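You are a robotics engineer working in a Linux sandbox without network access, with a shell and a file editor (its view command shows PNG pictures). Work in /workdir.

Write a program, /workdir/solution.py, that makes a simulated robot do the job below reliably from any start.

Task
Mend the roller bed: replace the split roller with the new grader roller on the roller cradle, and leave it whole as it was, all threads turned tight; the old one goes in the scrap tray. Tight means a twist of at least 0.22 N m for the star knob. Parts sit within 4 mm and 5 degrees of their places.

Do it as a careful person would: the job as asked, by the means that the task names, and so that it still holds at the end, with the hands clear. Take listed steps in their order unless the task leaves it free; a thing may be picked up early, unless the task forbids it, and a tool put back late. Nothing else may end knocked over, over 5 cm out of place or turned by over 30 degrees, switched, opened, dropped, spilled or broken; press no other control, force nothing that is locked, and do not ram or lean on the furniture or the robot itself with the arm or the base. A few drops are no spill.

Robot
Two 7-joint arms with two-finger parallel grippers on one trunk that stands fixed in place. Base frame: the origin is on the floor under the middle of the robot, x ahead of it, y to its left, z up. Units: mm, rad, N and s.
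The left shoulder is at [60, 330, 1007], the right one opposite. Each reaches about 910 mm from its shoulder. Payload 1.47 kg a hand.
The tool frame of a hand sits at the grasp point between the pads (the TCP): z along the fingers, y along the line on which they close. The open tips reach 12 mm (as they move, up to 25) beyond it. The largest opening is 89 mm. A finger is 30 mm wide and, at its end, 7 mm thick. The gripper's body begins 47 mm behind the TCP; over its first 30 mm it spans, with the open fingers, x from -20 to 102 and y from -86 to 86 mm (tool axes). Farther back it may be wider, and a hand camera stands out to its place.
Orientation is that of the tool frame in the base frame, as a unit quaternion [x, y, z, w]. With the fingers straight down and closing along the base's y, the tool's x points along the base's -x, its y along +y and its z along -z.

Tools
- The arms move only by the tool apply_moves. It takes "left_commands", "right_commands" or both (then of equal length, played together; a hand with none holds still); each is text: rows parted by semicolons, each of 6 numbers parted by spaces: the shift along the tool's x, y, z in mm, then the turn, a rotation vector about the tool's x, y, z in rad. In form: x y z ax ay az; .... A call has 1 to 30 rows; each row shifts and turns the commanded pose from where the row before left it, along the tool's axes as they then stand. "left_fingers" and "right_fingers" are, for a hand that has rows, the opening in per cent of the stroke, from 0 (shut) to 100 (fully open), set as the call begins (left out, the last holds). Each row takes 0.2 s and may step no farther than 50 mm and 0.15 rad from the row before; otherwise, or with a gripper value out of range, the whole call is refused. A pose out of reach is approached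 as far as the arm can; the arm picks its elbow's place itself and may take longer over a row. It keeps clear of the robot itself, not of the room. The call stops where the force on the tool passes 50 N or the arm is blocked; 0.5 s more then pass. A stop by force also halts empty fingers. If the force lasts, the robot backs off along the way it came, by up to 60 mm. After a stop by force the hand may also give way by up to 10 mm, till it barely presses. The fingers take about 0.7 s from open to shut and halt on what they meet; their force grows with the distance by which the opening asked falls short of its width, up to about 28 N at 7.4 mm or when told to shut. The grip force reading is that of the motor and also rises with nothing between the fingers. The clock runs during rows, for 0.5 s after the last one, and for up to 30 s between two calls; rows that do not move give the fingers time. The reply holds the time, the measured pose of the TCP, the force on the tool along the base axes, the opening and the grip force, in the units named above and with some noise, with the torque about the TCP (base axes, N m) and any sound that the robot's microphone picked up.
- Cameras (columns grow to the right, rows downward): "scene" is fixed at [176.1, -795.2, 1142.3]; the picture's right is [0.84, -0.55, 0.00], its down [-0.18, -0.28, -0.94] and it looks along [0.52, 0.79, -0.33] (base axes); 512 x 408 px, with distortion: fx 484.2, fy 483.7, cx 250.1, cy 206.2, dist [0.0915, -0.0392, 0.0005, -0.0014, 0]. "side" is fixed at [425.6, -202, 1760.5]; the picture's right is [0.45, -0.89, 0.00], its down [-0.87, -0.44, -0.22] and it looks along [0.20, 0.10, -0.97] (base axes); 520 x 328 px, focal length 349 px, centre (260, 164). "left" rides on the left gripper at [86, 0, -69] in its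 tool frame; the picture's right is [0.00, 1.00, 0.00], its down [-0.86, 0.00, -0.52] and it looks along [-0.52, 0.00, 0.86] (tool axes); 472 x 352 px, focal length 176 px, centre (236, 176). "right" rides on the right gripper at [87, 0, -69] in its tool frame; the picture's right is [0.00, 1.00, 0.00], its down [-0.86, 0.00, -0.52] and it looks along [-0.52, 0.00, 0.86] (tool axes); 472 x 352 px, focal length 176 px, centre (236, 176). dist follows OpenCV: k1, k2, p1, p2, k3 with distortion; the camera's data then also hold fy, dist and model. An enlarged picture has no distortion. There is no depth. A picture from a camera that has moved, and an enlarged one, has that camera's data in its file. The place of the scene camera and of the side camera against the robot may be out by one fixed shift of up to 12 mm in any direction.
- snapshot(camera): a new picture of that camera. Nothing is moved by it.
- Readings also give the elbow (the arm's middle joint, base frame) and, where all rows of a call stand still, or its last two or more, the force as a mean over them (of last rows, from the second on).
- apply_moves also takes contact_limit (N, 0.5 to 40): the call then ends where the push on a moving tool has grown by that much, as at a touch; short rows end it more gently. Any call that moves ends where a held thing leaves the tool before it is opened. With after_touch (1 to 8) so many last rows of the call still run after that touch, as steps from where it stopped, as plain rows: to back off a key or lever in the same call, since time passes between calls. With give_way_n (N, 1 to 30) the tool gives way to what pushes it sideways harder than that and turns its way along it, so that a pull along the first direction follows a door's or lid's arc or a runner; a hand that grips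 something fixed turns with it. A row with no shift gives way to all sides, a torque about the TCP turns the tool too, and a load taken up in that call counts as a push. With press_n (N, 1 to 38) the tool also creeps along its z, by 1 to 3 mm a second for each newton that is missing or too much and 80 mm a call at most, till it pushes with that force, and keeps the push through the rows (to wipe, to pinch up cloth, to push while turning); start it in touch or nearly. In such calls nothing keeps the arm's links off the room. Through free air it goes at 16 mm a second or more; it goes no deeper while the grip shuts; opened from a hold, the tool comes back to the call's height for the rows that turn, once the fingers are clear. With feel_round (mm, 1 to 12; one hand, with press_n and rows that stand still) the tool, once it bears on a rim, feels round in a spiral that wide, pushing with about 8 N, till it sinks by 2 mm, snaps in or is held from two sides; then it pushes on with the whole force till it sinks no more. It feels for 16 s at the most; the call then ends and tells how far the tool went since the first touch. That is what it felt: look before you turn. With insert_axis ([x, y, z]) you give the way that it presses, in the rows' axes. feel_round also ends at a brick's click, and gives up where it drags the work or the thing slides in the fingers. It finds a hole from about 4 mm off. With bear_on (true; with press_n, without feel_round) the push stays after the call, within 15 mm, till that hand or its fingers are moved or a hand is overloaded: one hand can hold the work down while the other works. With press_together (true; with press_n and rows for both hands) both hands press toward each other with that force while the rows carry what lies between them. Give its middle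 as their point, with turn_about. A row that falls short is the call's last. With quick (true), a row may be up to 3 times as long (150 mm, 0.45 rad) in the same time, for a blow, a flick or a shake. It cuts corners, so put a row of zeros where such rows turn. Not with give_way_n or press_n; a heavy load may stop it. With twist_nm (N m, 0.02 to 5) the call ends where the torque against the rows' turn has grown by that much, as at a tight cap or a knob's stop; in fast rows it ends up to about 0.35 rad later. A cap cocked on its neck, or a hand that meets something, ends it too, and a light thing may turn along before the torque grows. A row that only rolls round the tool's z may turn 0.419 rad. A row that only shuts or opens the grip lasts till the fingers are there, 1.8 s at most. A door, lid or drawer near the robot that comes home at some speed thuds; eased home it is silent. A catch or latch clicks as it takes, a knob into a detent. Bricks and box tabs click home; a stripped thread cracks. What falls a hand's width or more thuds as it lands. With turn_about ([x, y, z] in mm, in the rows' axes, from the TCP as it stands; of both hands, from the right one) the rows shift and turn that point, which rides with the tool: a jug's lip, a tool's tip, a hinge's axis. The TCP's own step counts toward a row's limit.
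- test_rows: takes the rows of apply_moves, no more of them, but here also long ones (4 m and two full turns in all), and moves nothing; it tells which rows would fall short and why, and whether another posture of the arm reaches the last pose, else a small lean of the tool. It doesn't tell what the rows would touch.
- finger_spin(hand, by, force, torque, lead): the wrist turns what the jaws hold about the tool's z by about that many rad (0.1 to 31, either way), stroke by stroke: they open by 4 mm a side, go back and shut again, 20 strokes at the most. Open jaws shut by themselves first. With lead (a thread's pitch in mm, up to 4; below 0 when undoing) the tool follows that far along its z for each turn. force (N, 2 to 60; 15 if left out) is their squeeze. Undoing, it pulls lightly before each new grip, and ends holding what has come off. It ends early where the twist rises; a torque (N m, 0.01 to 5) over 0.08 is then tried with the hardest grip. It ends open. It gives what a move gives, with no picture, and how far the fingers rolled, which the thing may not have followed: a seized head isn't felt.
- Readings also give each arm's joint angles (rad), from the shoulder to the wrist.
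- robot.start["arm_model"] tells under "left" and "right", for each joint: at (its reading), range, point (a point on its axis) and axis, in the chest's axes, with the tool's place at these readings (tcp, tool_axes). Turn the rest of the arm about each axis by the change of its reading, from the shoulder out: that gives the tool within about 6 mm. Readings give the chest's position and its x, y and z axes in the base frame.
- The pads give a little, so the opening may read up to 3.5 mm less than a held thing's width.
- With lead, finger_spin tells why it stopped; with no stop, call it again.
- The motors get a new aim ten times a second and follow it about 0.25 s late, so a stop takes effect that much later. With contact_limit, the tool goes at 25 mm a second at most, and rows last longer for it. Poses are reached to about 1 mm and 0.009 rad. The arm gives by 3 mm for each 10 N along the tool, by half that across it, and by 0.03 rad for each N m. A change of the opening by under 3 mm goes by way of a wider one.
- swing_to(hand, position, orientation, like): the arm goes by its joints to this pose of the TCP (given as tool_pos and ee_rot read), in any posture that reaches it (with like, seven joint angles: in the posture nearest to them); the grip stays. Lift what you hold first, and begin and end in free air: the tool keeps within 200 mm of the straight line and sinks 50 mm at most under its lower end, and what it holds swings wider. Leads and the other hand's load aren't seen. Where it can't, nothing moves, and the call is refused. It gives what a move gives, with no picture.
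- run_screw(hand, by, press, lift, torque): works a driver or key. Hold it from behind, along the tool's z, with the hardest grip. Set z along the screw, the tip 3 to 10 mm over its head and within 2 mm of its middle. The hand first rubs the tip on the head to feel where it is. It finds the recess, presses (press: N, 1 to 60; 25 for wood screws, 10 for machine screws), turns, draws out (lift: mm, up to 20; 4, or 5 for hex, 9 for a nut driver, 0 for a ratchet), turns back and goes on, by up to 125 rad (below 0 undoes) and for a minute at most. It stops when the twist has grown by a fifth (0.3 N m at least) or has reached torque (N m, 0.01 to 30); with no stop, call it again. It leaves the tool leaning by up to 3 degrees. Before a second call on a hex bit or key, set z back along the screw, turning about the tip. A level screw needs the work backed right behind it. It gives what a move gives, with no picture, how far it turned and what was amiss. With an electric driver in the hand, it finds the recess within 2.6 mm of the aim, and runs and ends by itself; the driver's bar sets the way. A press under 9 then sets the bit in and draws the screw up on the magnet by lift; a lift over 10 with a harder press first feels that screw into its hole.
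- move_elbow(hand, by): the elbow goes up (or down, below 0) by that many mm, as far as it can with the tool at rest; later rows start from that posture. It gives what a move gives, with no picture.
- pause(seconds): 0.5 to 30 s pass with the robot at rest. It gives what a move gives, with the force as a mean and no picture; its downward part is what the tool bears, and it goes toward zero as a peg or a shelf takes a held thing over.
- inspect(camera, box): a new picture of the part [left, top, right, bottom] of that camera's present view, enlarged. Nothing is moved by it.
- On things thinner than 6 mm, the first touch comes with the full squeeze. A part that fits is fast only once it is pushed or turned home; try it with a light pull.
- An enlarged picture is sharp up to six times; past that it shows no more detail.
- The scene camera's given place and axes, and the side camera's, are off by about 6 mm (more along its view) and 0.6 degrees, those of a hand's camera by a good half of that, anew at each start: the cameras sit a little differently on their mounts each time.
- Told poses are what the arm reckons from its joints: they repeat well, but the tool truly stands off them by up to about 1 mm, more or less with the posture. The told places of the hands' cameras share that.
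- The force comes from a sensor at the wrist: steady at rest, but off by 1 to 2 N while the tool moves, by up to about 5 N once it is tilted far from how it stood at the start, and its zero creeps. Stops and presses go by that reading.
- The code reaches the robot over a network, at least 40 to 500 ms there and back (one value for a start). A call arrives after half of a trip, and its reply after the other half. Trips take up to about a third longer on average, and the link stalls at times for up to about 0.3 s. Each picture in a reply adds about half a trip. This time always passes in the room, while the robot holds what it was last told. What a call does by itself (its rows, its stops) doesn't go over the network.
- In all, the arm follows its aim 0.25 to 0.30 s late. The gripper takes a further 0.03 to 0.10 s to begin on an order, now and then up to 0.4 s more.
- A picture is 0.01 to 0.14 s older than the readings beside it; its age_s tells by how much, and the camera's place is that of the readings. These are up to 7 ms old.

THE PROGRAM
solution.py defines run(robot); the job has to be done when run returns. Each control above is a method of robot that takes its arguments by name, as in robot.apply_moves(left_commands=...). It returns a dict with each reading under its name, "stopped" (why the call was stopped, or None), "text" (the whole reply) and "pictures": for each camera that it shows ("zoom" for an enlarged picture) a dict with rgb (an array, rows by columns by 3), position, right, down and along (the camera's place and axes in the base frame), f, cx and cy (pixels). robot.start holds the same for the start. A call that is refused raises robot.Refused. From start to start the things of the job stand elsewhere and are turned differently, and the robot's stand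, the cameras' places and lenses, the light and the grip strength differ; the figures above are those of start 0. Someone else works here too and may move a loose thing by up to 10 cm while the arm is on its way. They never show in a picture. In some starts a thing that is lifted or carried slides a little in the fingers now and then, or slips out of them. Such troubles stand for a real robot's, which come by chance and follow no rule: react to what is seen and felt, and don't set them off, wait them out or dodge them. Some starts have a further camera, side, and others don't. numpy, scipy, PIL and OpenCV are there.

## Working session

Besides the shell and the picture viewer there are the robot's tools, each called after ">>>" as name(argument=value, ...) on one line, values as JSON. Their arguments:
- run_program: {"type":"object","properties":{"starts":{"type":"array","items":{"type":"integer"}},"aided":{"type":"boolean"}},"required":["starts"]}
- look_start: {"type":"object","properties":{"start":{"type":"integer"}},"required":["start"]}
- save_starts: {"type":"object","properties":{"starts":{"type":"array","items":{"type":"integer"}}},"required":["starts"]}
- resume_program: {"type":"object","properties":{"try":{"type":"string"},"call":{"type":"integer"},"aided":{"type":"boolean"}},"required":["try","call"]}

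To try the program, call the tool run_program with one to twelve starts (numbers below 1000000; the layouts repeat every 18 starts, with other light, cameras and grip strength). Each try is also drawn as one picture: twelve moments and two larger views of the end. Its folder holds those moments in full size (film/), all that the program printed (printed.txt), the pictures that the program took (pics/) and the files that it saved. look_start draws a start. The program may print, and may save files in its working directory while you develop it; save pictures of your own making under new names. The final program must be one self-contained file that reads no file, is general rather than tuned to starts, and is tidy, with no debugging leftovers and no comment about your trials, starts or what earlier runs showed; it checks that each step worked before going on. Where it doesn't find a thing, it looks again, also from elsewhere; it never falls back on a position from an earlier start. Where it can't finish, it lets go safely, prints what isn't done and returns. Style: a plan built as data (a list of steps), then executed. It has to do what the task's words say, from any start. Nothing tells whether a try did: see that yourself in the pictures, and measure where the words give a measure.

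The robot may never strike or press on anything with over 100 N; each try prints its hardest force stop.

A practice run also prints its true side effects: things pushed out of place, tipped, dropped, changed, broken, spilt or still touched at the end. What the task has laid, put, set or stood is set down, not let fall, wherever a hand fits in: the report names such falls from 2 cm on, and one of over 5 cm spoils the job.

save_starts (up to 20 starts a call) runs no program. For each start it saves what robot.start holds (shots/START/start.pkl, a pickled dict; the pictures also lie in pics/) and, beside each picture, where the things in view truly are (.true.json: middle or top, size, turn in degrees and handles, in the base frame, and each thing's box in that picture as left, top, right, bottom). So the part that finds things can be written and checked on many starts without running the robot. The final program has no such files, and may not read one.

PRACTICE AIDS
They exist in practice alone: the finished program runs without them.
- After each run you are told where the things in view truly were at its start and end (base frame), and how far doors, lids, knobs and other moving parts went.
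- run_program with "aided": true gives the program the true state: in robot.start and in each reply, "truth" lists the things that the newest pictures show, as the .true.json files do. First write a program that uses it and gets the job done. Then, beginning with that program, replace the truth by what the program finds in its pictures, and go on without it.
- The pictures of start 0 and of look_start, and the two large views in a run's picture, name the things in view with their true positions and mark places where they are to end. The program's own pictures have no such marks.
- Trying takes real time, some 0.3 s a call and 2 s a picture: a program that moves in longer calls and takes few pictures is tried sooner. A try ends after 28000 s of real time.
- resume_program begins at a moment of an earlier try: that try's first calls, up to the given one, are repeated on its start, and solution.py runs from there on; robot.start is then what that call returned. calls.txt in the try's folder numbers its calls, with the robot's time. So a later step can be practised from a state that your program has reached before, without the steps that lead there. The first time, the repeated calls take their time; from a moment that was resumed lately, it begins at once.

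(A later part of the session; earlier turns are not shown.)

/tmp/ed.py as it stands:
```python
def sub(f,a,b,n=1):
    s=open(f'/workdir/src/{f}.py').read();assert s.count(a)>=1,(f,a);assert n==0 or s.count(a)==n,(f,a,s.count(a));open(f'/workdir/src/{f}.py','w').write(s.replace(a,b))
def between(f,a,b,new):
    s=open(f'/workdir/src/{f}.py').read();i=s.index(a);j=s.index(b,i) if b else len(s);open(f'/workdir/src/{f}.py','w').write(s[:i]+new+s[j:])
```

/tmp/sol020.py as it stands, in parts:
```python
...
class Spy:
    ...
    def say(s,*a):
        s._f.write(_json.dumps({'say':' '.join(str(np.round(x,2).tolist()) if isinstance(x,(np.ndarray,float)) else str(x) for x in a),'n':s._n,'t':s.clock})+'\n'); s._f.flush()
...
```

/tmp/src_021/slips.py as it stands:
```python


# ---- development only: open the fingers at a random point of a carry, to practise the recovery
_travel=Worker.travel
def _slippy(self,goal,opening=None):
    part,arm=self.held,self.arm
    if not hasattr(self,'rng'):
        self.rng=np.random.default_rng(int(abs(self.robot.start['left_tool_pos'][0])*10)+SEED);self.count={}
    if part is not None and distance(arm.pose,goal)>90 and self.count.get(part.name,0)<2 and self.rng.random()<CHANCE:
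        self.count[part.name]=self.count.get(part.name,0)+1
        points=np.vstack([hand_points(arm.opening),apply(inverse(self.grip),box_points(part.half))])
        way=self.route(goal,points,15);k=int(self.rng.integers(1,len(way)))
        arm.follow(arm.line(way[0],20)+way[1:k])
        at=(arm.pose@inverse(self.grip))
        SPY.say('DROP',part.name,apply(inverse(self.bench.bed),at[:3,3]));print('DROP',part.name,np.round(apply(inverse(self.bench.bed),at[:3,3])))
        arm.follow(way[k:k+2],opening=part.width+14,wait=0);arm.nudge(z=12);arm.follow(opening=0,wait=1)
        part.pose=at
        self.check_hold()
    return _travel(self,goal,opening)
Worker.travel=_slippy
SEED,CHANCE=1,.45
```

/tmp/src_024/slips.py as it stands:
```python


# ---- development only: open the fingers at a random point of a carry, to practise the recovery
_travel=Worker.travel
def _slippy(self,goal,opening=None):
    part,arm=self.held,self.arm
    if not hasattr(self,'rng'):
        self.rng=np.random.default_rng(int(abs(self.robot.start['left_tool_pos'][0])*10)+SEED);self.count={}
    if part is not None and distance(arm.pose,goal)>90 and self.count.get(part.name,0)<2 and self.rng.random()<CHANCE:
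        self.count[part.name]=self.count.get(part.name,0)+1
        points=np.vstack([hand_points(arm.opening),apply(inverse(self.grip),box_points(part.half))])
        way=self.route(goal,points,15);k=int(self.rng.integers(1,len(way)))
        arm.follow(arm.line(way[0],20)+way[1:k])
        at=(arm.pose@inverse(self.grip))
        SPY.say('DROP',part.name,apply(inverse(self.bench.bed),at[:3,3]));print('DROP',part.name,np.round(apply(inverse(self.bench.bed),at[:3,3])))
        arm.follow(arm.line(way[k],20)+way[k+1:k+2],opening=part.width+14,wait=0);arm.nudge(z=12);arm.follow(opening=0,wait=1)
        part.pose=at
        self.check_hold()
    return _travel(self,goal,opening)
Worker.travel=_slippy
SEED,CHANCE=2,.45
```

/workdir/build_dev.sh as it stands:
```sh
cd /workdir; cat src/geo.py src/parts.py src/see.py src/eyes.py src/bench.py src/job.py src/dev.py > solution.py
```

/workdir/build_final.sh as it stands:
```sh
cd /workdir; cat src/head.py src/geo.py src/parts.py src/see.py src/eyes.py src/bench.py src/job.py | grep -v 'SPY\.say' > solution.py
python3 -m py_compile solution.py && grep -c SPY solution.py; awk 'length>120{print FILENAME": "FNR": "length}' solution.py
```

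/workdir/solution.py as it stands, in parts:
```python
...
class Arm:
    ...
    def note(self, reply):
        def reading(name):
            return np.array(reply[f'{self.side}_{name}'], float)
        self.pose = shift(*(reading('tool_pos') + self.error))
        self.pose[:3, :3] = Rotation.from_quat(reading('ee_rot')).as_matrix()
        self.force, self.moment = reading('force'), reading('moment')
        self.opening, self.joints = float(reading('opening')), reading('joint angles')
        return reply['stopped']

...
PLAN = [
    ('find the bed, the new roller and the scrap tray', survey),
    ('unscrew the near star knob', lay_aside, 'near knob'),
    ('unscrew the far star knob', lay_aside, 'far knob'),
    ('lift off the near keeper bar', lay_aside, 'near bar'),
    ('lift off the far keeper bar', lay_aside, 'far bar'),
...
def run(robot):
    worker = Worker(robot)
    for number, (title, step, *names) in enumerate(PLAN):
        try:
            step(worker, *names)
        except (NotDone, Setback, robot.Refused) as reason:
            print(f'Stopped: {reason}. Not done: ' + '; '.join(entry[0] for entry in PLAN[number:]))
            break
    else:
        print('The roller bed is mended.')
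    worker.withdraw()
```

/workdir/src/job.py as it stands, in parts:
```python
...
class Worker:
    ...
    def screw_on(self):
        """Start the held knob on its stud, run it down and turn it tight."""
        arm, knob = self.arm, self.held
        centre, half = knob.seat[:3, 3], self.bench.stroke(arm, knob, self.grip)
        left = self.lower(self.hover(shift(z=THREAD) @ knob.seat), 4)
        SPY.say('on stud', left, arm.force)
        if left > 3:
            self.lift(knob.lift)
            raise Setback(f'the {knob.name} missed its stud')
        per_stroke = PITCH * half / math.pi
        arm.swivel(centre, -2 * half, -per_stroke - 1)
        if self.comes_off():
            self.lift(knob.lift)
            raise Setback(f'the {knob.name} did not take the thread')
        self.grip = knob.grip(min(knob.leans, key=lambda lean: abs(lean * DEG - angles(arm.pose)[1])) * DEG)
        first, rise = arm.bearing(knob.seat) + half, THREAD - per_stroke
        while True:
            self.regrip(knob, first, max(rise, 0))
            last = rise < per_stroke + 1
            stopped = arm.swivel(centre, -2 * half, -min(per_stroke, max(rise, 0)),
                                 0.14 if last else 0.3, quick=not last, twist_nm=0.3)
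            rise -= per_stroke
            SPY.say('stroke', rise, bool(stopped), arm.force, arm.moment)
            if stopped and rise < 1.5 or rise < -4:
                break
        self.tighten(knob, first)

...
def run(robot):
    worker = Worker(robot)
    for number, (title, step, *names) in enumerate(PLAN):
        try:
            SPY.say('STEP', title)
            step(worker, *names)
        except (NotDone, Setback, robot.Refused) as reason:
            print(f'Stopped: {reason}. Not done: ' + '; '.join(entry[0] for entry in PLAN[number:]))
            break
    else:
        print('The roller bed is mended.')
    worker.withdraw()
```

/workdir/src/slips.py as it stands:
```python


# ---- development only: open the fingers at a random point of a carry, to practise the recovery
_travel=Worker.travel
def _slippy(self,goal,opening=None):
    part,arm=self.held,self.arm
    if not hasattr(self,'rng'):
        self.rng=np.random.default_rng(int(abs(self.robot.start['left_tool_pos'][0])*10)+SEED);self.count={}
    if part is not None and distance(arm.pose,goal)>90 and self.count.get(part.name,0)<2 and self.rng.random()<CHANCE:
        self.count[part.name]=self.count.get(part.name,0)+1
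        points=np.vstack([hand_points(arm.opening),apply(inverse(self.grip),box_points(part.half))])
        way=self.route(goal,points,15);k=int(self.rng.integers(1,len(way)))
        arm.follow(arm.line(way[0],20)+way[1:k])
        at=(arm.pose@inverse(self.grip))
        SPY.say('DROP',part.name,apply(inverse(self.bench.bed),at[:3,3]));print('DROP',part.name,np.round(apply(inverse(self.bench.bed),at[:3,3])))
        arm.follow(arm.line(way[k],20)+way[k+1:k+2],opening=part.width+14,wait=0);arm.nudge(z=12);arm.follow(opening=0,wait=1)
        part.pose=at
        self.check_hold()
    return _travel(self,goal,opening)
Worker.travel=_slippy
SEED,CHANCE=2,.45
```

```bash
cd /workdir; cmp solution.py view/solution_026.py && echo same; python3 - <<'E'
import ast,re,collections
s=open('solution.py').read();t=ast.parse(s)
defs=set()
for n in ast.walk(t):
    if isinstance(n,(ast.FunctionDef,ast.ClassDef)): defs.add(n.name)
    if isinstance(n,ast.Name) and isinstance(n.ctx,ast.Store): defs.add(n.id)
    if isinstance(n,ast.Attribute) and isinstance(n.ctx,ast.Store): defs.add(n.attr)
    if isinstance(n,ast.alias): defs.add(n.asname or n.name)
used={n.id for n in ast.walk(t) if isinstance(n,ast.Name) and isinstance(n.ctx,ast.Load)}|{n.attr for n in ast.walk(t) if isinstance(n,ast.Attribute) and isinstance(n.ctx,ast.Load)}
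print('unused:',sorted(defs-used))
for f in ast.walk(t):
    if isinstance(f,ast.FunctionDef):
        st={n.id for n in ast.walk(f) if isinstance(n,ast.Name) and isinstance(n.ctx,ast.Store)}|{a.arg for a in f.args.args}
        ld={n.id for n in ast.walk(f) if isinstance(n,ast.Name) and isinstance(n.ctx,ast.Load)}
        if st-ld-{'_','self'}: print(f.name,st-ld-{'_','self'})
E
grep -nE "open\(|truth|print\(|trial|TODO|debug|runs/" solution.py; cat runs/027_start70/printed.txt
```

```text
same
unused: ['_', '__init__', 'moment', 'run', 'title']
candidates {'score'}
run {'title'}
shown {'pose'}
fouls {'points'}
1555:                print(f'Setback: {setback}.')
1672:            print(f'Stopped: {reason}. Not done: ' + '; '.join(entry[0] for entry in PLAN[number:]))
1675:        print('The roller bed is mended.')
Setback: the far knob slipped out of the fingers.
Setback: the far knob slipped out of the fingers.
The roller bed is mended.
```

View /workdir/runs/027_start70/film.png

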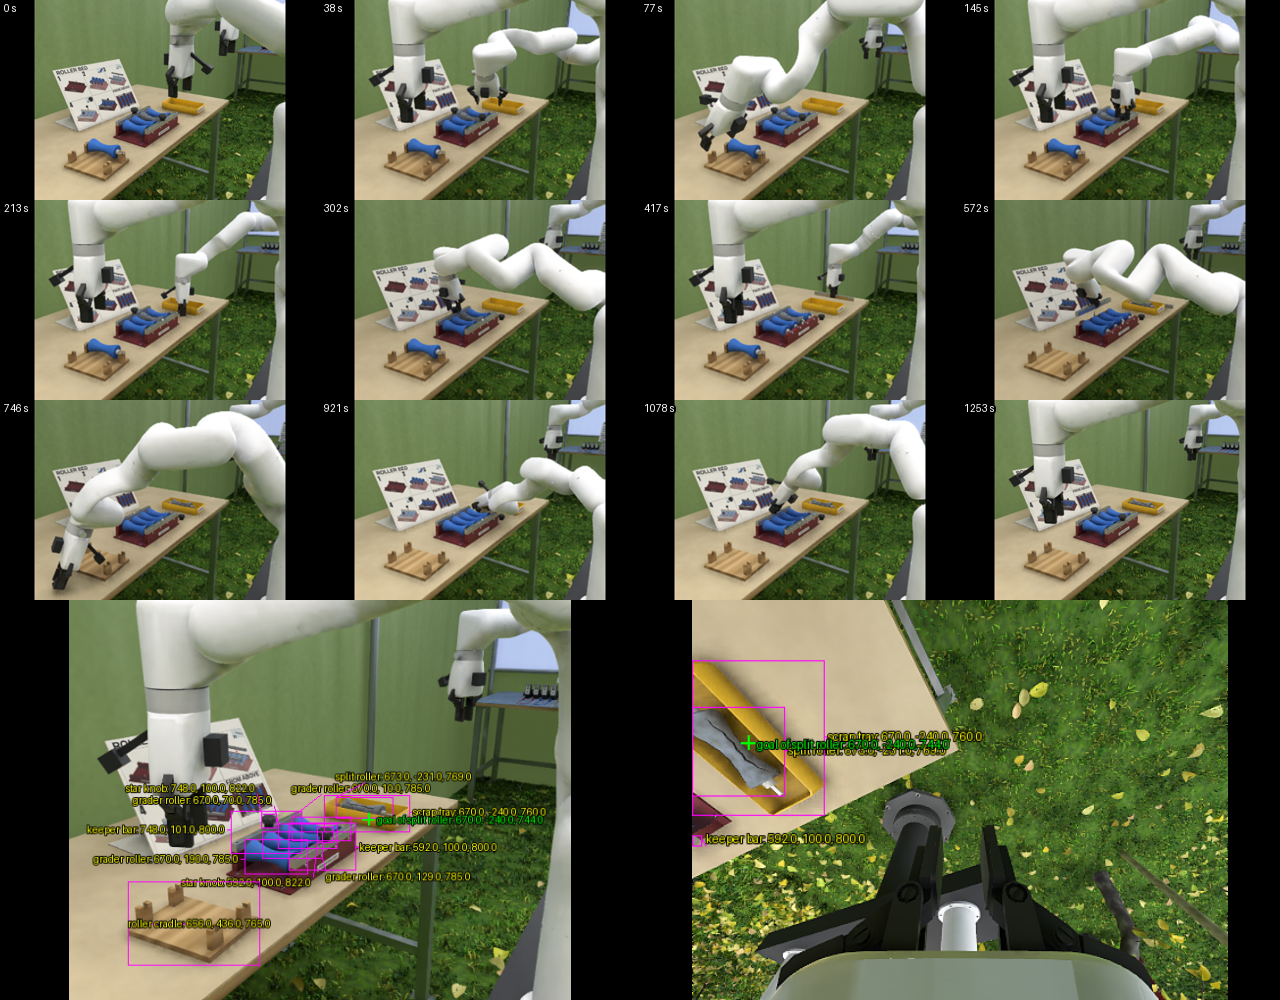

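```bash
cd /workdir; sed -i "s/    if part is not None and distance(arm.pose,goal)>90/    if 'truth' in self.robot.start and part is not None and distance(arm.pose,goal)>90/; s/SEED,CHANCE=2,.45/SEED,CHANCE=5,.25/" src/slips.py; sh build_dev.sh; cat src/slips.py >> solution.py; python3 -m py_compile solution.py; tail -16 solution.py | cut -c1-150
```

```text
    part,arm=self.held,self.arm
    if not hasattr(self,'rng'):
        self.rng=np.random.default_rng(int(abs(self.robot.start['left_tool_pos'][0])*10)+SEED);self.count={}
    if 'truth' in self.robot.start and part is not None and distance(arm.pose,goal)>90 and self.count.get(part.name,0)<2 and self.rng.random()<CHANCE:
        self.count[part.name]=self.count.get(part.name,0)+1
        points=np.vstack([hand_points(arm.opening),apply(inverse(self.grip),box_points(part.half))])
        way=self.route(goal,points,15);k=int(self.rng.integers(1,len(way)))
        arm.follow(arm.line(way[0],20)+way[1:k])
        at=(arm.pose@inverse(self.grip))
        SPY.say('DROP',part.name,apply(inverse(self.bench.bed),at[:3,3]));print('DROP',part.name,np.round(apply(inverse(self.bench.bed),at[:3,3])))
        arm.follow(arm.line(way[k],20)+way[k+1:k+2],opening=part.width+14,wait=0);arm.nudge(z=12);arm.follow(opening=0,wait=1)
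        part.pose=at
        self.check_hold()
    return _travel(self,goal,opening)
Worker.travel=_slippy
SEED,CHANCE=5,.25
```

>>> run_program(starts=[0,2,7,8,10,12,14,16], aided=true)

```text
start 0: the program ran to its end; ended at 1090 s after 523 calls; force stops 0; side effects: none; picture: runs/028_start0/film.png
truly, at the start (base frame, mm): grader roller middle [670.0, 40.0, 785.0], turned -90.0 degrees; grader roller middle [670.0, -20.0, 785.0], turned -90.0 degrees; grader roller middle [736.0, 220.0, 785.0], turned -90.0 degrees; grader roller middle [670.0, -140.0, 785.0], turned -90.0 degrees; keeper bar middle [592.0, -50.0, 800.0], turned -90.0 degrees; keeper bar middle [748.0, -50.0, 800.0], turned -90.0 degrees; star knob middle [592.0, -50.0, 822.0], turned -90.0 degrees; star knob middle [748.0, -50.0, 822.0], turned -90.0 degrees; split roller middle [670.0, -80.0, 785.0], turned -90.0 degrees; scrap tray top [670.0, -390.0, 744.0], turned -90.0 degrees; scrap tray middle [670.0, -390.0, 760.0], turned -90.0 degrees
truly, at the end (base frame, mm): grader roller middle [670.0, 40.0, 785.0], turned -90.0 degrees; grader roller middle [671.0, -20.0, 785.0], turned -90.0 degrees; grader roller middle [671.0, -81.0, 785.0], turned -90.0 degrees; grader roller middle [670.0, -140.0, 785.0], turned -90.0 degrees; keeper bar middle [592.0, -50.0, 800.0], turned -90.0 degrees; keeper bar middle [749.0, -50.0, 800.0], turned -90.0 degrees; star knob middle [592.0, -50.0, 822.0], turned 8.0 degrees; star knob middle [748.0, -50.0, 822.0], turned -108.0 degrees; split roller middle [672.0, -384.0, 769.0], turned -90.0 degrees; scrap tray top [670.0, -390.0, 744.0], turned -90.0 degrees; scrap tray middle [670.0, -390.0, 760.0], turned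 -90.0 degrees
Setback: the far bar slipped out of the fingers.
The roller bed is mended.

start 2: the program ran to its end; ended at 1531 s after 767 calls; force stops 0; side effects: none; picture: runs/028_start2/film.png
truly, at the start (base frame, mm): grader roller middle [670.0, 140.0, 785.0], turned -90.0 degrees; grader roller middle [670.0, 80.0, 785.0], turned -90.0 degrees; grader roller middle [705.0, 255.0, 785.0], turned -88.0 degrees; grader roller middle [670.0, -40.0, 785.0], turned -90.0 degrees; keeper bar middle [592.0, 50.0, 800.0], turned -90.0 degrees; keeper bar middle [748.0, 50.0, 800.0], turned -90.0 degrees; star knob middle [592.0, 50.0, 822.0], turned -90.0 degrees; star knob middle [748.0, 50.0, 822.0], turned -90.0 degrees; split roller middle [670.0, 20.0, 785.0], turned -90.0 degrees; scrap tray top [670.0, -290.0, 744.0], turned -90.0 degrees; roller cradle middle [703.0, 296.0, 765.0], turned -88.0 degrees; scrap tray middle [670.0, -290.0, 760.0], turned -90.0 degrees
truly, at the end (base frame, mm): grader roller middle [670.0, 140.0, 785.0], turned -90.0 degrees; grader roller middle [671.0, 80.0, 785.0], turned -90.0 degrees; grader roller middle [671.0, 20.0, 785.0], turned 90.0 degrees; grader roller middle [670.0, -40.0, 785.0], turned -90.0 degrees; keeper bar middle [592.0, 51.0, 800.0], turned -90.0 degrees; keeper bar middle [749.0, 50.0, 800.0], turned -90.0 degrees; star knob middle [592.0, 50.0, 822.0], turned -141.0 degrees; star knob middle [748.0, 50.0, 822.0], turned -179.0 degrees; split roller middle [671.0, -310.0, 769.0], turned -90.0 degrees; scrap tray top [668.0, -293.0, 744.0], turned -90.0 degrees; scrap tray middle [668.0, -293.0, 760.0], turned -90.0 degrees; roller cradle middle [702.0, 298.0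, 765.0], turned -87.0 degrees
DROP far knob [111.  84.  95.]
Setback: the far knob slipped out of the fingers.
Setback: the fingers did not get round the far knob.
Setback: the fingers did not get round the far knob.
Setback: the fingers did not get round the far knob.
DROP new roller [ 30. 176.  88.]
Setback: the new roller slipped out of the fingers.
DROP new roller [ 19. 271.  90.]
Setback: the new roller slipped out of the fingers.
DROP far knob [  92. -174.   88.]
Setback: the far knob slipped out of the fingers.
The roller bed is mended.

start 7: the program ran to its end; ended at 1039 s after 533 calls; force stops 0; side effects: none; picture: runs/028_start7/film.png
truly, at the start (base frame, mm): grader roller middle [720.0, 240.0, 785.0], turned -90.0 degrees; grader roller middle [720.0, 180.0, 785.0], turned -90.0 degrees; grader roller middle [684.0, 429.0, 785.0], turned -91.0 degrees; grader roller middle [720.0, 60.0, 785.0], turned -90.0 degrees; keeper bar middle [642.0, 150.0, 800.0], turned -90.0 degrees; keeper bar middle [798.0, 150.0, 800.0], turned -90.0 degrees; star knob middle [642.0, 150.0, 822.0], turned -90.0 degrees; star knob middle [798.0, 150.0, 822.0], turned -90.0 degrees; split roller middle [720.0, 120.0, 785.0], turned -90.0 degrees; scrap tray top [720.0, -190.0, 744.0], turned -90.0 degrees; scrap tray middle [720.0, -190.0, 760.0], turned -90.0 degrees
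truly, at the end (base frame, mm): grader roller middle [720.0, 240.0, 785.0], turned -90.0 degrees; grader roller middle [720.0, 180.0, 785.0], turned -90.0 degrees; grader roller middle [721.0, 121.0, 785.0], turned -90.0 degrees; grader roller middle [720.0, 59.0, 785.0], turned -90.0 degrees; keeper bar middle [642.0, 150.0, 800.0], turned 90.0 degrees; keeper bar middle [799.0, 150.0, 800.0], turned -90.0 degrees; star knob middle [654.0, 355.0, 752.0], turned -28.0 degrees; star knob middle [960.0, 227.0, 759.0], turned -88.0 degrees; split roller middle [723.0, -194.0, 769.0], turned -90.0 degrees; scrap tray top [720.0, -190.0, 744.0], turned -90.0 degrees; roller cradle middle [685.0, 470.0, 765.0], turned -91.0 degrees
DROP near knob [-72.  98.  95.]
Setback: the near knob slipped out of the fingers.
DROP far bar [  66. -178.   74.]
Setback: the far bar slipped out of the fingers.
DROP near bar [   5. -156.   93.]
Setback: the near bar slipped out of the fingers.
Setback: the far knob did not take the thread.
DROP far knob [101. 102.  96.]
Setback: the far knob slipped out of the fingers.
Stopped: no hand can get at the far knob. Not done: screw the far star knob on tight; screw the near star knob on tight

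start 8: the program ran to its end; ended at 2242 s after 1081 calls; force stops 0; side effects: none; picture: runs/028_start8/film.png
truly, at the start (base frame, mm): grader roller middle [670.0, 190.0, 785.0], turned -90.0 degrees; grader roller middle [670.0, 130.0, 785.0], turned -90.0 degrees; grader roller middle [720.0, 308.0, 785.0], turned -97.0 degrees; grader roller middle [670.0, 10.0, 785.0], turned -90.0 degrees; keeper bar middle [592.0, 100.0, 800.0], turned -90.0 degrees; keeper bar middle [748.0, 100.0, 800.0], turned -90.0 degrees; star knob middle [592.0, 100.0, 822.0], turned -90.0 degrees; star knob middle [748.0, 100.0, 822.0], turned -90.0 degrees; split roller middle [670.0, 70.0, 785.0], turned -90.0 degrees; scrap tray top [670.0, -240.0, 744.0], turned -90.0 degrees; scrap tray middle [670.0, -240.0, 760.0], turned -90.0 degrees
truly, at the end (base frame, mm): grader roller middle [670.0, 189.0, 785.0], turned -90.0 degrees; grader roller middle [670.0, 130.0, 785.0], turned -90.0 degrees; grader roller middle [671.0, 70.0, 785.0], turned 90.0 degrees; grader roller middle [670.0, 10.0, 785.0], turned -90.0 degrees; keeper bar middle [592.0, 99.0, 800.0], turned -90.0 degrees; keeper bar middle [748.0, 100.0, 800.0], turned -90.0 degrees; star knob middle [592.0, 100.0, 822.0], turned -47.0 degrees; star knob middle [748.0, 100.0, 822.0], turned 16.0 degrees; split roller middle [673.0, -245.0, 769.0], turned 92.0 degrees; scrap tray top [670.0, -244.0, 744.0], turned -88.0 degrees; roller cradle middle [725.0, 350.0, 765.0], turned -97.0 degrees; scrap tray middle [670.0, -244.0, 760.0], turned -88.0 degrees
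DROP near knob [ -68. -184.   81.]
Setback: the near knob slipped out of the fingers.
DROP split roller [  -3. -192.   71.]
Setback: the split roller slipped out of the fingers.
Setback: the fingers did not get round the split roller.
Setback: the fingers did not get round the split roller.
DROP new roller [ 18.  54. 116.]
Setback: the new roller slipped out of the fingers.
DROP new roller [-32. 181. 106.]
Setback: the new roller slipped out of the fingers.
The roller bed is mended.

start 10: the program ran to its end; ended at 1610 s after 866 calls; force stops 0; side effects: none; picture: runs/028_start10/film.png
truly, at the start (base frame, mm): grader roller middle [670.0, 240.0, 785.0], turned -90.0 degrees; grader roller middle [670.0, 180.0, 785.0], turned -90.0 degrees; grader roller middle [730.0, 442.0, 785.0], turned -127.0 degrees; grader roller middle [670.0, 60.0, 785.0], turned -90.0 degrees; keeper bar middle [592.0, 150.0, 800.0], turned -90.0 degrees; keeper bar middle [748.0, 150.0, 800.0], turned -90.0 degrees; star knob middle [592.0, 150.0, 822.0], turned -90.0 degrees; star knob middle [748.0, 150.0, 822.0], turned -90.0 degrees; split roller middle [670.0, 120.0, 785.0], turned -90.0 degrees; scrap tray top [670.0, -190.0, 744.0], turned -90.0 degrees; scrap tray middle [670.0, -190.0, 760.0], turned -90.0 degrees
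truly, at the end (base frame, mm): grader roller middle [670.0, 240.0, 785.0], turned -90.0 degrees; grader roller middle [670.0, 179.0, 785.0], turned -90.0 degrees; grader roller middle [671.0, 119.0, 785.0], turned -90.0 degrees; grader roller middle [670.0, 60.0, 785.0], turned -90.0 degrees; keeper bar middle [592.0, 150.0, 800.0], turned 90.0 degrees; keeper bar middle [748.0, 149.0, 800.0], turned -90.0 degrees; star knob middle [592.0, 150.0, 822.0], turned -78.0 degrees; star knob middle [748.0, 150.0, 822.0], turned 27.0 degrees; split roller middle [673.0, -188.0, 769.0], turned -90.0 degrees; scrap tray top [670.0, -190.0, 744.0], turned -90.0 degrees; roller cradle middle [754.0, 474.0, 765.0], turned -127.0 degrees
DROP near knob [-75.  40. 104.]
Setback: the near knob slipped out of the fingers.
DROP near knob [-67. 177.  78.]
Setback: the near knob slipped out of the fingers.
DROP far knob [113.   0. 104.]
Setback: the far knob slipped out of the fingers.
DROP near bar [  4. -84. 103.]
Setback: the near bar slipped out of the fingers.
DROP near bar [   6. -175.   74.]
Setback: the near bar slipped out of the fingers.
DROP far bar [  12. -166.   91.]
Setback: the far bar slipped out of the fingers.
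DROP far bar [  20. -138.   91.]
Setback: the far bar slipped out of the fingers.
The roller bed is mended.

start 12: the program ran to its end; ended at 1030 s after 546 calls; force stops 0; side effects: none; picture: runs/028_start12/film.png
truly, at the start (base frame, mm): grader roller middle [670.0, 140.0, 785.0], turned -90.0 degrees; grader roller middle [670.0, 80.0, 785.0], turned -90.0 degrees; grader roller middle [733.0, 279.0, 785.0], turned -72.0 degrees; grader roller middle [670.0, -40.0, 785.0], turned -90.0 degrees; keeper bar middle [592.0, 50.0, 800.0], turned -90.0 degrees; keeper bar middle [748.0, 50.0, 800.0], turned -90.0 degrees; star knob middle [592.0, 50.0, 822.0], turned -90.0 degrees; star knob middle [748.0, 50.0, 822.0], turned -90.0 degrees; split roller middle [670.0, 20.0, 785.0], turned -90.0 degrees; scrap tray top [670.0, -290.0, 744.0], turned -90.0 degrees; scrap tray middle [670.0, -290.0, 760.0], turned -90.0 degrees
truly, at the end (base frame, mm): grader roller middle [670.0, 140.0, 785.0], turned -90.0 degrees; grader roller middle [670.0, 79.0, 785.0], turned -90.0 degrees; grader roller middle [671.0, 20.0, 785.0], turned -90.0 degrees; grader roller middle [670.0, -40.0, 785.0], turned -90.0 degrees; keeper bar middle [592.0, 51.0, 800.0], turned -90.0 degrees; keeper bar middle [748.0, 50.0, 800.0], turned -90.0 degrees; star knob middle [592.0, 50.0, 822.0], turned 25.0 degrees; star knob middle [748.0, 50.0, 822.0], turned -71.0 degrees; split roller middle [672.0, -290.0, 769.0], turned -90.0 degrees; scrap tray top [670.0, -290.0, 744.0], turned -90.0 degrees; scrap tray middle [670.0, -290.0, 760.0], turned -90.0 degrees; roller cradle middle [720.0, 318.0, 765.0], turned -72.0 degrees
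DROP far bar [ 77.  -1. 104.]
Setback: the far bar slipped out of the fingers.
DROP far bar [ 72. -27. 104.]
Setback: the far bar slipped out of the fingers.
The roller bed is mended.

start 14: the program ran to its end; ended at 1307 s after 690 calls; force stops 0; side effects: none; picture: runs/028_start14/film.png
truly, at the start (base frame, mm): grader roller middle [670.0, 90.0, 785.0], turned -90.0 degrees; grader roller middle [670.0, 30.0, 785.0], turned -90.0 degrees; grader roller middle [636.0, 204.0, 785.0], turned -84.0 degrees; grader roller middle [670.0, -90.0, 785.0], turned -90.0 degrees; keeper bar middle [592.0, 0.0, 800.0], turned -90.0 degrees; keeper bar middle [748.0, 0.0, 800.0], turned -90.0 degrees; star knob middle [592.0, 0.0, 822.0], turned -90.0 degrees; star knob middle [748.0, 0.0, 822.0], turned -90.0 degrees; split roller middle [670.0, -30.0, 785.0], turned -90.0 degrees; scrap tray top [670.0, -340.0, 744.0], turned -90.0 degrees; roller cradle middle [632.0, 245.0, 765.0], turned -84.0 degrees; scrap tray middle [670.0, -340.0, 760.0], turned -90.0 degrees
truly, at the end (base frame, mm): grader roller middle [670.0, 90.0, 785.0], turned -90.0 degrees; grader roller middle [670.0, 31.0, 785.0], turned -90.0 degrees; grader roller middle [670.0, -30.0, 785.0], turned -90.0 degrees; grader roller middle [669.0, -90.0, 785.0], turned -90.0 degrees; keeper bar middle [592.0, 0.0, 800.0], turned -90.0 degrees; keeper bar middle [748.0, -1.0, 800.0], turned -90.0 degrees; star knob middle [592.0, 0.0, 822.0], turned -68.0 degrees; star knob middle [748.0, 0.0, 822.0], turned -36.0 degrees; split roller middle [672.0, -346.0, 769.0], turned -90.0 degrees; scrap tray top [670.0, -340.0, 744.0], turned -90.0 degrees; scrap tray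 middle [670.0, -340.0, 760.0], turned -90.0 degrees; roller cradle middle [628.0, 259.0, 765.0], turned -86.0 degrees
DROP far bar [  80. -103.   89.]
Setback: the far bar slipped out of the fingers.
Setback: the left hand did not get hold of the far bar.
DROP new roller [-23. 131. 106.]
Setback: the new roller slipped out of the fingers.
Setback: the fingers did not get round the near knob.
DROP near knob [  -1. -218.   25.]
Setback: the near knob slipped out of the fingers.
The roller bed is mended.

start 16: the program ran to its end; ended at 1034 s after 548 calls; force stops 0; side effects: none; picture: runs/028_start16/film.png
truly, at the start (base frame, mm): grader roller middle [670.0, 190.0, 785.0], turned -90.0 degrees; grader roller middle [670.0, 130.0, 785.0], turned -90.0 degrees; grader roller middle [659.0, 396.0, 785.0], turned -85.0 degrees; grader roller middle [670.0, 10.0, 785.0], turned -90.0 degrees; keeper bar middle [592.0, 100.0, 800.0], turned -90.0 degrees; keeper bar middle [748.0, 100.0, 800.0], turned -90.0 degrees; star knob middle [592.0, 100.0, 822.0], turned -90.0 degrees; star knob middle [748.0, 100.0, 822.0], turned -90.0 degrees; split roller middle [670.0, 70.0, 785.0], turned -90.0 degrees; scrap tray top [670.0, -240.0, 744.0], turned -90.0 degrees; scrap tray middle [670.0, -240.0, 760.0], turned -90.0 degrees
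truly, at the end (base frame, mm): grader roller middle [670.0, 190.0, 785.0], turned -90.0 degrees; grader roller middle [670.0, 129.0, 785.0], turned -90.0 degrees; grader roller middle [671.0, 70.0, 785.0], turned -90.0 degrees; grader roller middle [670.0, 10.0, 785.0], turned -90.0 degrees; keeper bar middle [592.0, 100.0, 800.0], turned -90.0 degrees; keeper bar middle [749.0, 99.0, 800.0], turned -90.0 degrees; star knob middle [592.0, 100.0, 822.0], turned -43.0 degrees; star knob middle [748.0, 100.0, 822.0], turned 31.0 degrees; split roller middle [673.0, -233.0, 769.0], turned -91.0 degrees; scrap tray top [670.0, -240.0, 744.0], turned -90.0 degrees; roller cradle middle [656.0, 436.0, 765.0], turned -85.0 degrees; scrap tray middle [670.0, -240.0, 760.0], turned -90.0 degrees
Setback: the near knob slipped out of the fingers.
DROP far knob [115.   0. 104.]
Setback: the far knob slipped out of the fingers.
Setback: the fingers did not get round the near knob.
The roller bed is mended.
```

```bash
cd /workdir; cat > /tmp/e4.py <<'E'
exec(open('/tmp/ed.py').read())
sub('geo',"""        self.force, self.moment = reading('force'), reading('moment')
        self.opening, self.joints = float(reading('opening')), reading('joint angles')
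""","""        self.force, self.opening, self.joints = reading('force'), float(reading('opening')), reading('joint angles')
""")
sub('job',", arm.moment)",")",0)
sub('job',"for number, (title, step, *names) in enumerate(PLAN):","for number, (_, step, *names) in enumerate(PLAN):")
sub('job',"SPY.say('STEP', title)","SPY.say('STEP', PLAN[number][0])")
E
python3 /tmp/e4.py; sh build_final.sh; diff view/solution_026.py solution.py; cp solution.py view/solution_029.py
```

```text
0
120,121c120
<         self.force, self.moment = reading('force'), reading('moment')
<         self.opening, self.joints = float(reading('opening')), reading('joint angles')
---
>         self.force, self.opening, self.joints = reading('force'), float(reading('opening')), reading('joint angles')
1668c1667
<     for number, (title, step, *names) in enumerate(PLAN):
---
>     for number, (_, step, *names) in enumerate(PLAN):
```

>>> run_program(starts=[97,72,73,74,75,76,80,82,86,89])

```text
start 97: the program ran to its end; ended at 1053 s after 502 calls; force stops 0; side effects: none; picture: runs/029_start97/film.png
truly, at the start (base frame, mm): grader roller middle [720.0, 240.0, 785.0], turned -90.0 degrees; grader roller middle [720.0, 180.0, 785.0], turned -90.0 degrees; grader roller middle [684.0, 429.0, 785.0], turned -91.0 degrees; grader roller middle [720.0, 60.0, 785.0], turned -90.0 degrees; keeper bar middle [642.0, 150.0, 800.0], turned -90.0 degrees; keeper bar middle [798.0, 150.0, 800.0], turned -90.0 degrees; star knob middle [642.0, 150.0, 822.0], turned -90.0 degrees; star knob middle [798.0, 150.0, 822.0], turned -90.0 degrees; split roller middle [720.0, 120.0, 785.0], turned -90.0 degrees; scrap tray top [720.0, -190.0, 744.0], turned -90.0 degrees; scrap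 tray middle [720.0, -190.0, 760.0], turned -90.0 degrees
truly, at the end (base frame, mm): grader roller middle [720.0, 240.0, 785.0], turned -90.0 degrees; grader roller middle [720.0, 180.0, 785.0], turned -90.0 degrees; grader roller middle [719.0, 119.0, 785.0], turned -90.0 degrees; grader roller middle [720.0, 60.0, 785.0], turned -90.0 degrees; keeper bar middle [642.0, 150.0, 800.0], turned -90.0 degrees; keeper bar middle [798.0, 150.0, 800.0], turned -90.0 degrees; star knob middle [642.0, 150.0, 822.0], turned -123.0 degrees; star knob middle [798.0, 150.0, 822.0], turned -114.0 degrees; split roller middle [722.0, -189.0, 769.0], turned -90.0 degrees; scrap tray top [720.0, -190.0, 744.0], turned -90.0 degrees; roller cradle middle [685.0, 470.0, 765.0], turned -91.0 degrees
The roller bed is mended.

start 72: the program ran to its end; ended at 1037 s after 496 calls; force stops 0; side effects: none; picture: runs/029_start72/film.png
truly, at the start (base frame, mm): grader roller middle [670.0, 40.0, 785.0], turned -90.0 degrees; grader roller middle [670.0, -20.0, 785.0], turned -90.0 degrees; grader roller middle [736.0, 220.0, 785.0], turned -90.0 degrees; grader roller middle [670.0, -140.0, 785.0], turned -90.0 degrees; keeper bar middle [592.0, -50.0, 800.0], turned -90.0 degrees; keeper bar middle [748.0, -50.0, 800.0], turned -90.0 degrees; star knob middle [592.0, -50.0, 822.0], turned -90.0 degrees; star knob middle [748.0, -50.0, 822.0], turned -90.0 degrees; split roller middle [670.0, -80.0, 785.0], turned -90.0 degrees; scrap tray top [670.0, -390.0, 744.0], turned -90.0 degrees; roller cradle middle [735.0, 260.0, 765.0], turned -90.0 degrees
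truly, at the end (base frame, mm): grader roller middle [670.0, 40.0, 785.0], turned -90.0 degrees; grader roller middle [670.0, -20.0, 785.0], turned -90.0 degrees; grader roller middle [671.0, -80.0, 785.0], turned -90.0 degrees; grader roller middle [670.0, -140.0, 785.0], turned -90.0 degrees; keeper bar middle [592.0, -49.0, 800.0], turned -90.0 degrees; keeper bar middle [749.0, -51.0, 800.0], turned -90.0 degrees; star knob middle [592.0, -50.0, 822.0], turned 8.0 degrees; star knob middle [748.0, -50.0, 822.0], turned -107.0 degrees; split roller middle [672.0, -394.0, 769.0], turned -90.0 degrees; scrap tray top [670.0, -390.0, 744.0], turned -90.0 degrees; scrap tray middle [670.0, -390.0, 760.0], turned -90.0 degrees
The roller bed is mended.

start 73: the program ran to its end; ended at 1194 s after 552 calls; force stops 0; side effects: none; picture: runs/029_start73/film.png
truly, at the start (base frame, mm): grader roller middle [670.0, 140.0, 785.0], turned -90.0 degrees; grader roller middle [670.0, 80.0, 785.0], turned -90.0 degrees; grader roller middle [752.0, 255.0, 785.0], turned -78.0 degrees; grader roller middle [670.0, -40.0, 785.0], turned -90.0 degrees; keeper bar middle [592.0, 50.0, 800.0], turned -90.0 degrees; keeper bar middle [748.0, 50.0, 800.0], turned -90.0 degrees; star knob middle [592.0, 50.0, 822.0], turned -90.0 degrees; star knob middle [748.0, 50.0, 822.0], turned -90.0 degrees; split roller middle [670.0, 20.0, 785.0], turned -90.0 degrees; scrap tray top [670.0, -290.0, 744.0], turned -90.0 degrees; scrap tray middle [670.0, -290.0, 760.0], turned -90.0 degrees
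truly, at the end (base frame, mm): grader roller middle [670.0, 139.0, 785.0], turned -90.0 degrees; grader roller middle [671.0, 81.0, 785.0], turned -90.0 degrees; grader roller middle [671.0, 20.0, 785.0], turned -90.0 degrees; grader roller middle [670.0, -40.0, 785.0], turned -90.0 degrees; keeper bar middle [593.0, 49.0, 800.0], turned -90.0 degrees; keeper bar middle [749.0, 50.0, 800.0], turned -90.0 degrees; star knob middle [592.0, 50.0, 822.0], turned -61.0 degrees; star knob middle [748.0, 50.0, 822.0], turned -122.0 degrees; split roller middle [672.0, -289.0, 769.0], turned -90.0 degrees; scrap tray top [670.0, -290.0, 744.0], turned -90.0 degrees; scrap tray middle [670.0, -290.0, 760.0], turned -90.0 degrees; roller cradle middle [743.0, 295.0, 765.0], turned -78.0 degrees
Setback: the near bar slipped out of the fingers.
The roller bed is mended.

start 74: the program ran to its end; ended at 981 s after 504 calls; force stops 0; side effects: none; picture: runs/029_start74/film.png
truly, at the start (base frame, mm): grader roller middle [670.0, 140.0, 785.0], turned -90.0 degrees; grader roller middle [670.0, 80.0, 785.0], turned -90.0 degrees; grader roller middle [705.0, 255.0, 785.0], turned -88.0 degrees; grader roller middle [670.0, -40.0, 785.0], turned -90.0 degrees; keeper bar middle [592.0, 50.0, 800.0], turned -90.0 degrees; keeper bar middle [748.0, 50.0, 800.0], turned -90.0 degrees; star knob middle [592.0, 50.0, 822.0], turned -90.0 degrees; star knob middle [748.0, 50.0, 822.0], turned -90.0 degrees; split roller middle [670.0, 20.0, 785.0], turned -90.0 degrees; scrap tray top [670.0, -290.0, 744.0], turned -90.0 degrees; scrap tray middle [670.0, -290.0, 760.0], turned -90.0 degrees; roller cradle middle [703.0, 296.0, 765.0], turned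 -88.0 degrees
truly, at the end (base frame, mm): grader roller middle [670.0, 140.0, 785.0], turned -90.0 degrees; grader roller middle [671.0, 80.0, 785.0], turned -90.0 degrees; grader roller middle [671.0, 19.0, 785.0], turned -90.0 degrees; grader roller middle [670.0, -40.0, 785.0], turned -90.0 degrees; keeper bar middle [592.0, 51.0, 800.0], turned -90.0 degrees; keeper bar middle [749.0, 49.0, 800.0], turned -90.0 degrees; star knob middle [592.0, 50.0, 822.0], turned -163.0 degrees; star knob middle [748.0, 50.0, 822.0], turned -56.0 degrees; split roller middle [672.0, -280.0, 769.0], turned -90.0 degrees; scrap tray top [670.0, -290.0, 744.0], turned -90.0 degrees; scrap tray middle [670.0, -290.0, 760.0], turned -90.0 degrees; roller cradle middle [703.0, 295.0, 765.0], turned -88.0 degrees
The roller bed is mended.

start 75: the program ran to its end; ended at 1033 s after 520 calls; force stops 0; side effects: none; picture: runs/029_start75/film.png
truly, at the start (base frame, mm): grader roller middle [670.0, 140.0, 785.0], turned -90.0 degrees; grader roller middle [670.0, 80.0, 785.0], turned -90.0 degrees; grader roller middle [764.0, 297.0, 785.0], turned -109.0 degrees; grader roller middle [670.0, -40.0, 785.0], turned -90.0 degrees; keeper bar middle [592.0, 50.0, 800.0], turned -90.0 degrees; keeper bar middle [748.0, 50.0, 800.0], turned -90.0 degrees; star knob middle [592.0, 50.0, 822.0], turned -90.0 degrees; star knob middle [748.0, 50.0, 822.0], turned -90.0 degrees; split roller middle [670.0, 20.0, 785.0], turned -90.0 degrees; scrap tray top [670.0, -290.0, 744.0], turned -90.0 degrees
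truly, at the end (base frame, mm): grader roller middle [670.0, 140.0, 785.0], turned -90.0 degrees; grader roller middle [670.0, 79.0, 785.0], turned -90.0 degrees; grader roller middle [670.0, 20.0, 785.0], turned -90.0 degrees; grader roller middle [670.0, -40.0, 785.0], turned -90.0 degrees; keeper bar middle [593.0, 50.0, 800.0], turned -90.0 degrees; keeper bar middle [748.0, 50.0, 800.0], turned -90.0 degrees; star knob middle [592.0, 50.0, 822.0], turned -55.0 degrees; star knob middle [748.0, 50.0, 822.0], turned -50.0 degrees; split roller middle [672.0, -296.0, 769.0], turned -90.0 degrees; scrap tray top [670.0, -290.0, 744.0], turned -90.0 degrees; scrap tray middle [670.0, -290.0, 760.0], turned -90.0 degrees; roller cradle middle [777.0, 335.0, 765.0], turned -109.0 degrees
The roller bed is mended.

start 76: the program ran to its end; ended at 1061 s after 505 calls; force stops 0; side effects: none; picture: runs/029_start76/film.png
truly, at the start (base frame, mm): grader roller middle [670.0, 140.0, 785.0], turned -90.0 degrees; grader roller middle [670.0, 80.0, 785.0], turned -90.0 degrees; grader roller middle [702.0, 321.0, 785.0], turned -117.0 degrees; grader roller middle [670.0, -40.0, 785.0], turned -90.0 degrees; keeper bar middle [592.0, 50.0, 800.0], turned -90.0 degrees; keeper bar middle [748.0, 50.0, 800.0], turned -90.0 degrees; star knob middle [592.0, 50.0, 822.0], turned -90.0 degrees; star knob middle [748.0, 50.0, 822.0], turned -90.0 degrees; split roller middle [670.0, 20.0, 785.0], turned -90.0 degrees; scrap tray top [670.0, -290.0, 744.0], turned -90.0 degrees
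truly, at the end (base frame, mm): grader roller middle [670.0, 140.0, 785.0], turned -90.0 degrees; grader roller middle [670.0, 81.0, 785.0], turned -90.0 degrees; grader roller middle [670.0, 21.0, 785.0], turned -90.0 degrees; grader roller middle [670.0, -40.0, 785.0], turned -90.0 degrees; keeper bar middle [593.0, 50.0, 800.0], turned -90.0 degrees; keeper bar middle [749.0, 49.0, 800.0], turned -90.0 degrees; star knob middle [592.0, 50.0, 822.0], turned 15.0 degrees; star knob middle [748.0, 50.0, 822.0], turned -49.0 degrees; split roller middle [672.0, -283.0, 769.0], turned -90.0 degrees; scrap tray top [670.0, -290.0, 744.0], turned -90.0 degrees; roller cradle middle [720.0, 358.0, 765.0], turned -117.0 degrees; scrap tray middle [670.0, -290.0, 760.0], turned -90.0 degrees
The roller bed is mended.

start 80: the program ran to its end; ended at 1115 s after 484 calls; force stops 0; side effects: none; picture: runs/029_start80/film.png
truly, at the start (base frame, mm): grader roller middle [670.0, 190.0, 785.0], turned -90.0 degrees; grader roller middle [670.0, 130.0, 785.0], turned -90.0 degrees; grader roller middle [720.0, 308.0, 785.0], turned -97.0 degrees; grader roller middle [670.0, 10.0, 785.0], turned -90.0 degrees; keeper bar middle [592.0, 100.0, 800.0], turned -90.0 degrees; keeper bar middle [748.0, 100.0, 800.0], turned -90.0 degrees; star knob middle [592.0, 100.0, 822.0], turned -90.0 degrees; star knob middle [748.0, 100.0, 822.0], turned -90.0 degrees; split roller middle [670.0, 70.0, 785.0], turned -90.0 degrees; scrap tray top [670.0, -240.0, 744.0], turned -90.0 degrees; scrap tray middle [670.0, -240.0, 760.0], turned -90.0 degrees
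truly, at the end (base frame, mm): grader roller middle [670.0, 190.0, 785.0], turned -90.0 degrees; grader roller middle [670.0, 129.0, 785.0], turned -90.0 degrees; grader roller middle [671.0, 70.0, 785.0], turned -90.0 degrees; grader roller middle [670.0, 10.0, 785.0], turned -90.0 degrees; keeper bar middle [592.0, 99.0, 800.0], turned -90.0 degrees; keeper bar middle [749.0, 100.0, 800.0], turned -90.0 degrees; star knob middle [592.0, 100.0, 822.0], turned -52.0 degrees; star knob middle [748.0, 100.0, 822.0], turned 7.0 degrees; split roller middle [673.0, -234.0, 769.0], turned -90.0 degrees; scrap tray top [670.0, -240.0, 744.0], turned -90.0 degrees; roller cradle middle [725.0, 348.0, 765.0], turned -97.0 degrees; scrap tray middle [670.0, -240.0, 760.0], turned -90.0 degrees
The roller bed is mended.

start 82: the program ran to its end; ended at 1078 s after 486 calls; force stops 0; side effects: none; picture: runs/029_start82/film.png
truly, at the start (base frame, mm): grader roller middle [670.0, 240.0, 785.0], turned -90.0 degrees; grader roller middle [670.0, 180.0, 785.0], turned -90.0 degrees; grader roller middle [730.0, 442.0, 785.0], turned -127.0 degrees; grader roller middle [670.0, 60.0, 785.0], turned -90.0 degrees; keeper bar middle [592.0, 150.0, 800.0], turned -90.0 degrees; keeper bar middle [748.0, 150.0, 800.0], turned -90.0 degrees; star knob middle [592.0, 150.0, 822.0], turned -90.0 degrees; star knob middle [748.0, 150.0, 822.0], turned -90.0 degrees; split roller middle [670.0, 120.0, 785.0], turned -90.0 degrees; scrap tray top [670.0, -190.0, 744.0], turned -90.0 degrees; scrap tray middle [670.0, -190.0, 760.0], turned -90.0 degrees
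truly, at the end (base frame, mm): grader roller middle [670.0, 240.0, 785.0], turned -90.0 degrees; grader roller middle [670.0, 180.0, 785.0], turned -90.0 degrees; grader roller middle [669.0, 119.0, 785.0], turned -90.0 degrees; grader roller middle [670.0, 60.0, 785.0], turned -90.0 degrees; keeper bar middle [592.0, 150.0, 800.0], turned -90.0 degrees; keeper bar middle [749.0, 150.0, 800.0], turned -90.0 degrees; star knob middle [592.0, 150.0, 822.0], turned -27.0 degrees; star knob middle [748.0, 150.0, 822.0], turned 6.0 degrees; split roller middle [673.0, -180.0, 769.0], turned -90.0 degrees; scrap tray top [670.0, -190.0, 744.0], turned -90.0 degrees; roller cradle middle [754.0, 474.0, 765.0], turned -127.0 degrees
Setback: the near knob slipped out of the fingers.
The roller bed is mended.

start 86: the program ran to its end; ended at 1007 s after 507 calls; force stops 0; side effects: none; picture: runs/029_start86/film.png
truly, at the start (base frame, mm): grader roller middle [670.0, 90.0, 785.0], turned -90.0 degrees; grader roller middle [670.0, 30.0, 785.0], turned -90.0 degrees; grader roller middle [636.0, 204.0, 785.0], turned -84.0 degrees; grader roller middle [670.0, -90.0, 785.0], turned -90.0 degrees; keeper bar middle [592.0, 0.0, 800.0], turned -90.0 degrees; keeper bar middle [748.0, 0.0, 800.0], turned -90.0 degrees; star knob middle [592.0, 0.0, 822.0], turned -90.0 degrees; star knob middle [748.0, 0.0, 822.0], turned -90.0 degrees; split roller middle [670.0, -30.0, 785.0], turned -90.0 degrees; scrap tray top [670.0, -340.0, 744.0], turned -90.0 degrees; roller cradle middle [632.0, 245.0, 765.0], turned -84.0 degrees
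truly, at the end (base frame, mm): grader roller middle [670.0, 90.0, 785.0], turned -90.0 degrees; grader roller middle [671.0, 30.0, 785.0], turned -90.0 degrees; grader roller middle [671.0, -30.0, 785.0], turned -90.0 degrees; grader roller middle [670.0, -90.0, 785.0], turned -90.0 degrees; keeper bar middle [592.0, 0.0, 800.0], turned -90.0 degrees; keeper bar middle [748.0, 1.0, 800.0], turned -90.0 degrees; star knob middle [592.0, 0.0, 822.0], turned 14.0 degrees; star knob middle [748.0, 0.0, 822.0], turned -27.0 degrees; split roller middle [672.0, -345.0, 769.0], turned -90.0 degrees; scrap tray top [670.0, -340.0, 744.0], turned -90.0 degrees; scrap tray middle [670.0, -340.0, 760.0], turned -90.0 degrees; roller cradle middle [632.0, 245.0, 765.0], turned -84.0 degrees
The roller bed is mended.

start 89: the program ran to its end; ended at 944 s after 498 calls; force stops 0; side effects: none; picture: runs/029_start89/film.png
truly, at the start (base frame, mm): grader roller middle [670.0, 140.0, 785.0], turned -90.0 degrees; grader roller middle [670.0, 80.0, 785.0], turned -90.0 degrees; grader roller middle [632.0, 334.0, 785.0], turned -115.0 degrees; grader roller middle [670.0, -40.0, 785.0], turned -90.0 degrees; keeper bar middle [592.0, 50.0, 800.0], turned -90.0 degrees; keeper bar middle [748.0, 50.0, 800.0], turned -90.0 degrees; star knob middle [592.0, 50.0, 822.0], turned -90.0 degrees; star knob middle [748.0, 50.0, 822.0], turned -90.0 degrees; split roller middle [670.0, 20.0, 785.0], turned -90.0 degrees; scrap tray top [670.0, -290.0, 744.0], turned -90.0 degrees; scrap tray middle [670.0, -290.0, 760.0], turned -90.0 degrees
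truly, at the end (base frame, mm): grader roller middle [670.0, 140.0, 785.0], turned -90.0 degrees; grader roller middle [670.0, 80.0, 785.0], turned -90.0 degrees; grader roller middle [671.0, 20.0, 785.0], turned -90.0 degrees; grader roller middle [670.0, -40.0, 785.0], turned -90.0 degrees; keeper bar middle [592.0, 51.0, 800.0], turned -90.0 degrees; keeper bar middle [748.0, 49.0, 800.0], turned -90.0 degrees; star knob middle [592.0, 50.0, 822.0], turned 24.0 degrees; star knob middle [748.0, 50.0, 822.0], turned -36.0 degrees; split roller middle [672.0, -284.0, 769.0], turned -90.0 degrees; scrap tray top [670.0, -290.0, 744.0], turned -90.0 degrees; roller cradle middle [649.0, 371.0, 765.0], turned -115.0 degrees; scrap tray middle [670.0, -290.0, 760.0], turned -90.0 degrees
The roller bed is mended.
```

```bash
cd /workdir; cmp solution.py view/solution_029.py && echo "solution.py is the tested file"; grep -cE "SPY|truth|DROP" solution.py; tail -30 solution.py
```

```text
solution.py is the tested file
0
    knob = worker.bench.parts[name]
    worker.bring(knob, lambda: knob.seat, worker.screw_on, lambda: knob.tight)


PLAN = [
    ('find the bed, the new roller and the scrap tray', survey),
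    ('unscrew the near star knob', lay_aside, 'near knob'),
    ('unscrew the far star knob', lay_aside, 'far knob'),
    ('lift off the near keeper bar', lay_aside, 'near bar'),
    ('lift off the far keeper bar', lay_aside, 'far bar'),
    ('put the split roller in the scrap tray', scrap, 'split roller'),
    ('put the new roller in the bed', fit, 'new roller'),
    ('put the far keeper bar back', fit, 'far bar'),
    ('put the near keeper bar back', fit, 'near bar'),
    ('screw the far star knob on tight', fasten, 'far knob'),
    ('screw the near star knob on tight', fasten, 'near knob'),
]


def run(robot):
    worker = Worker(robot)
    for number, (_, step, *names) in enumerate(PLAN):
        try:
            step(worker, *names)
        except (NotDone, Setback, robot.Refused) as reason:
            print(f'Stopped: {reason}. Not done: ' + '; '.join(entry[0] for entry in PLAN[number:]))
            break
    else:
        print('The roller bed is mended.')
    worker.withdraw()
```

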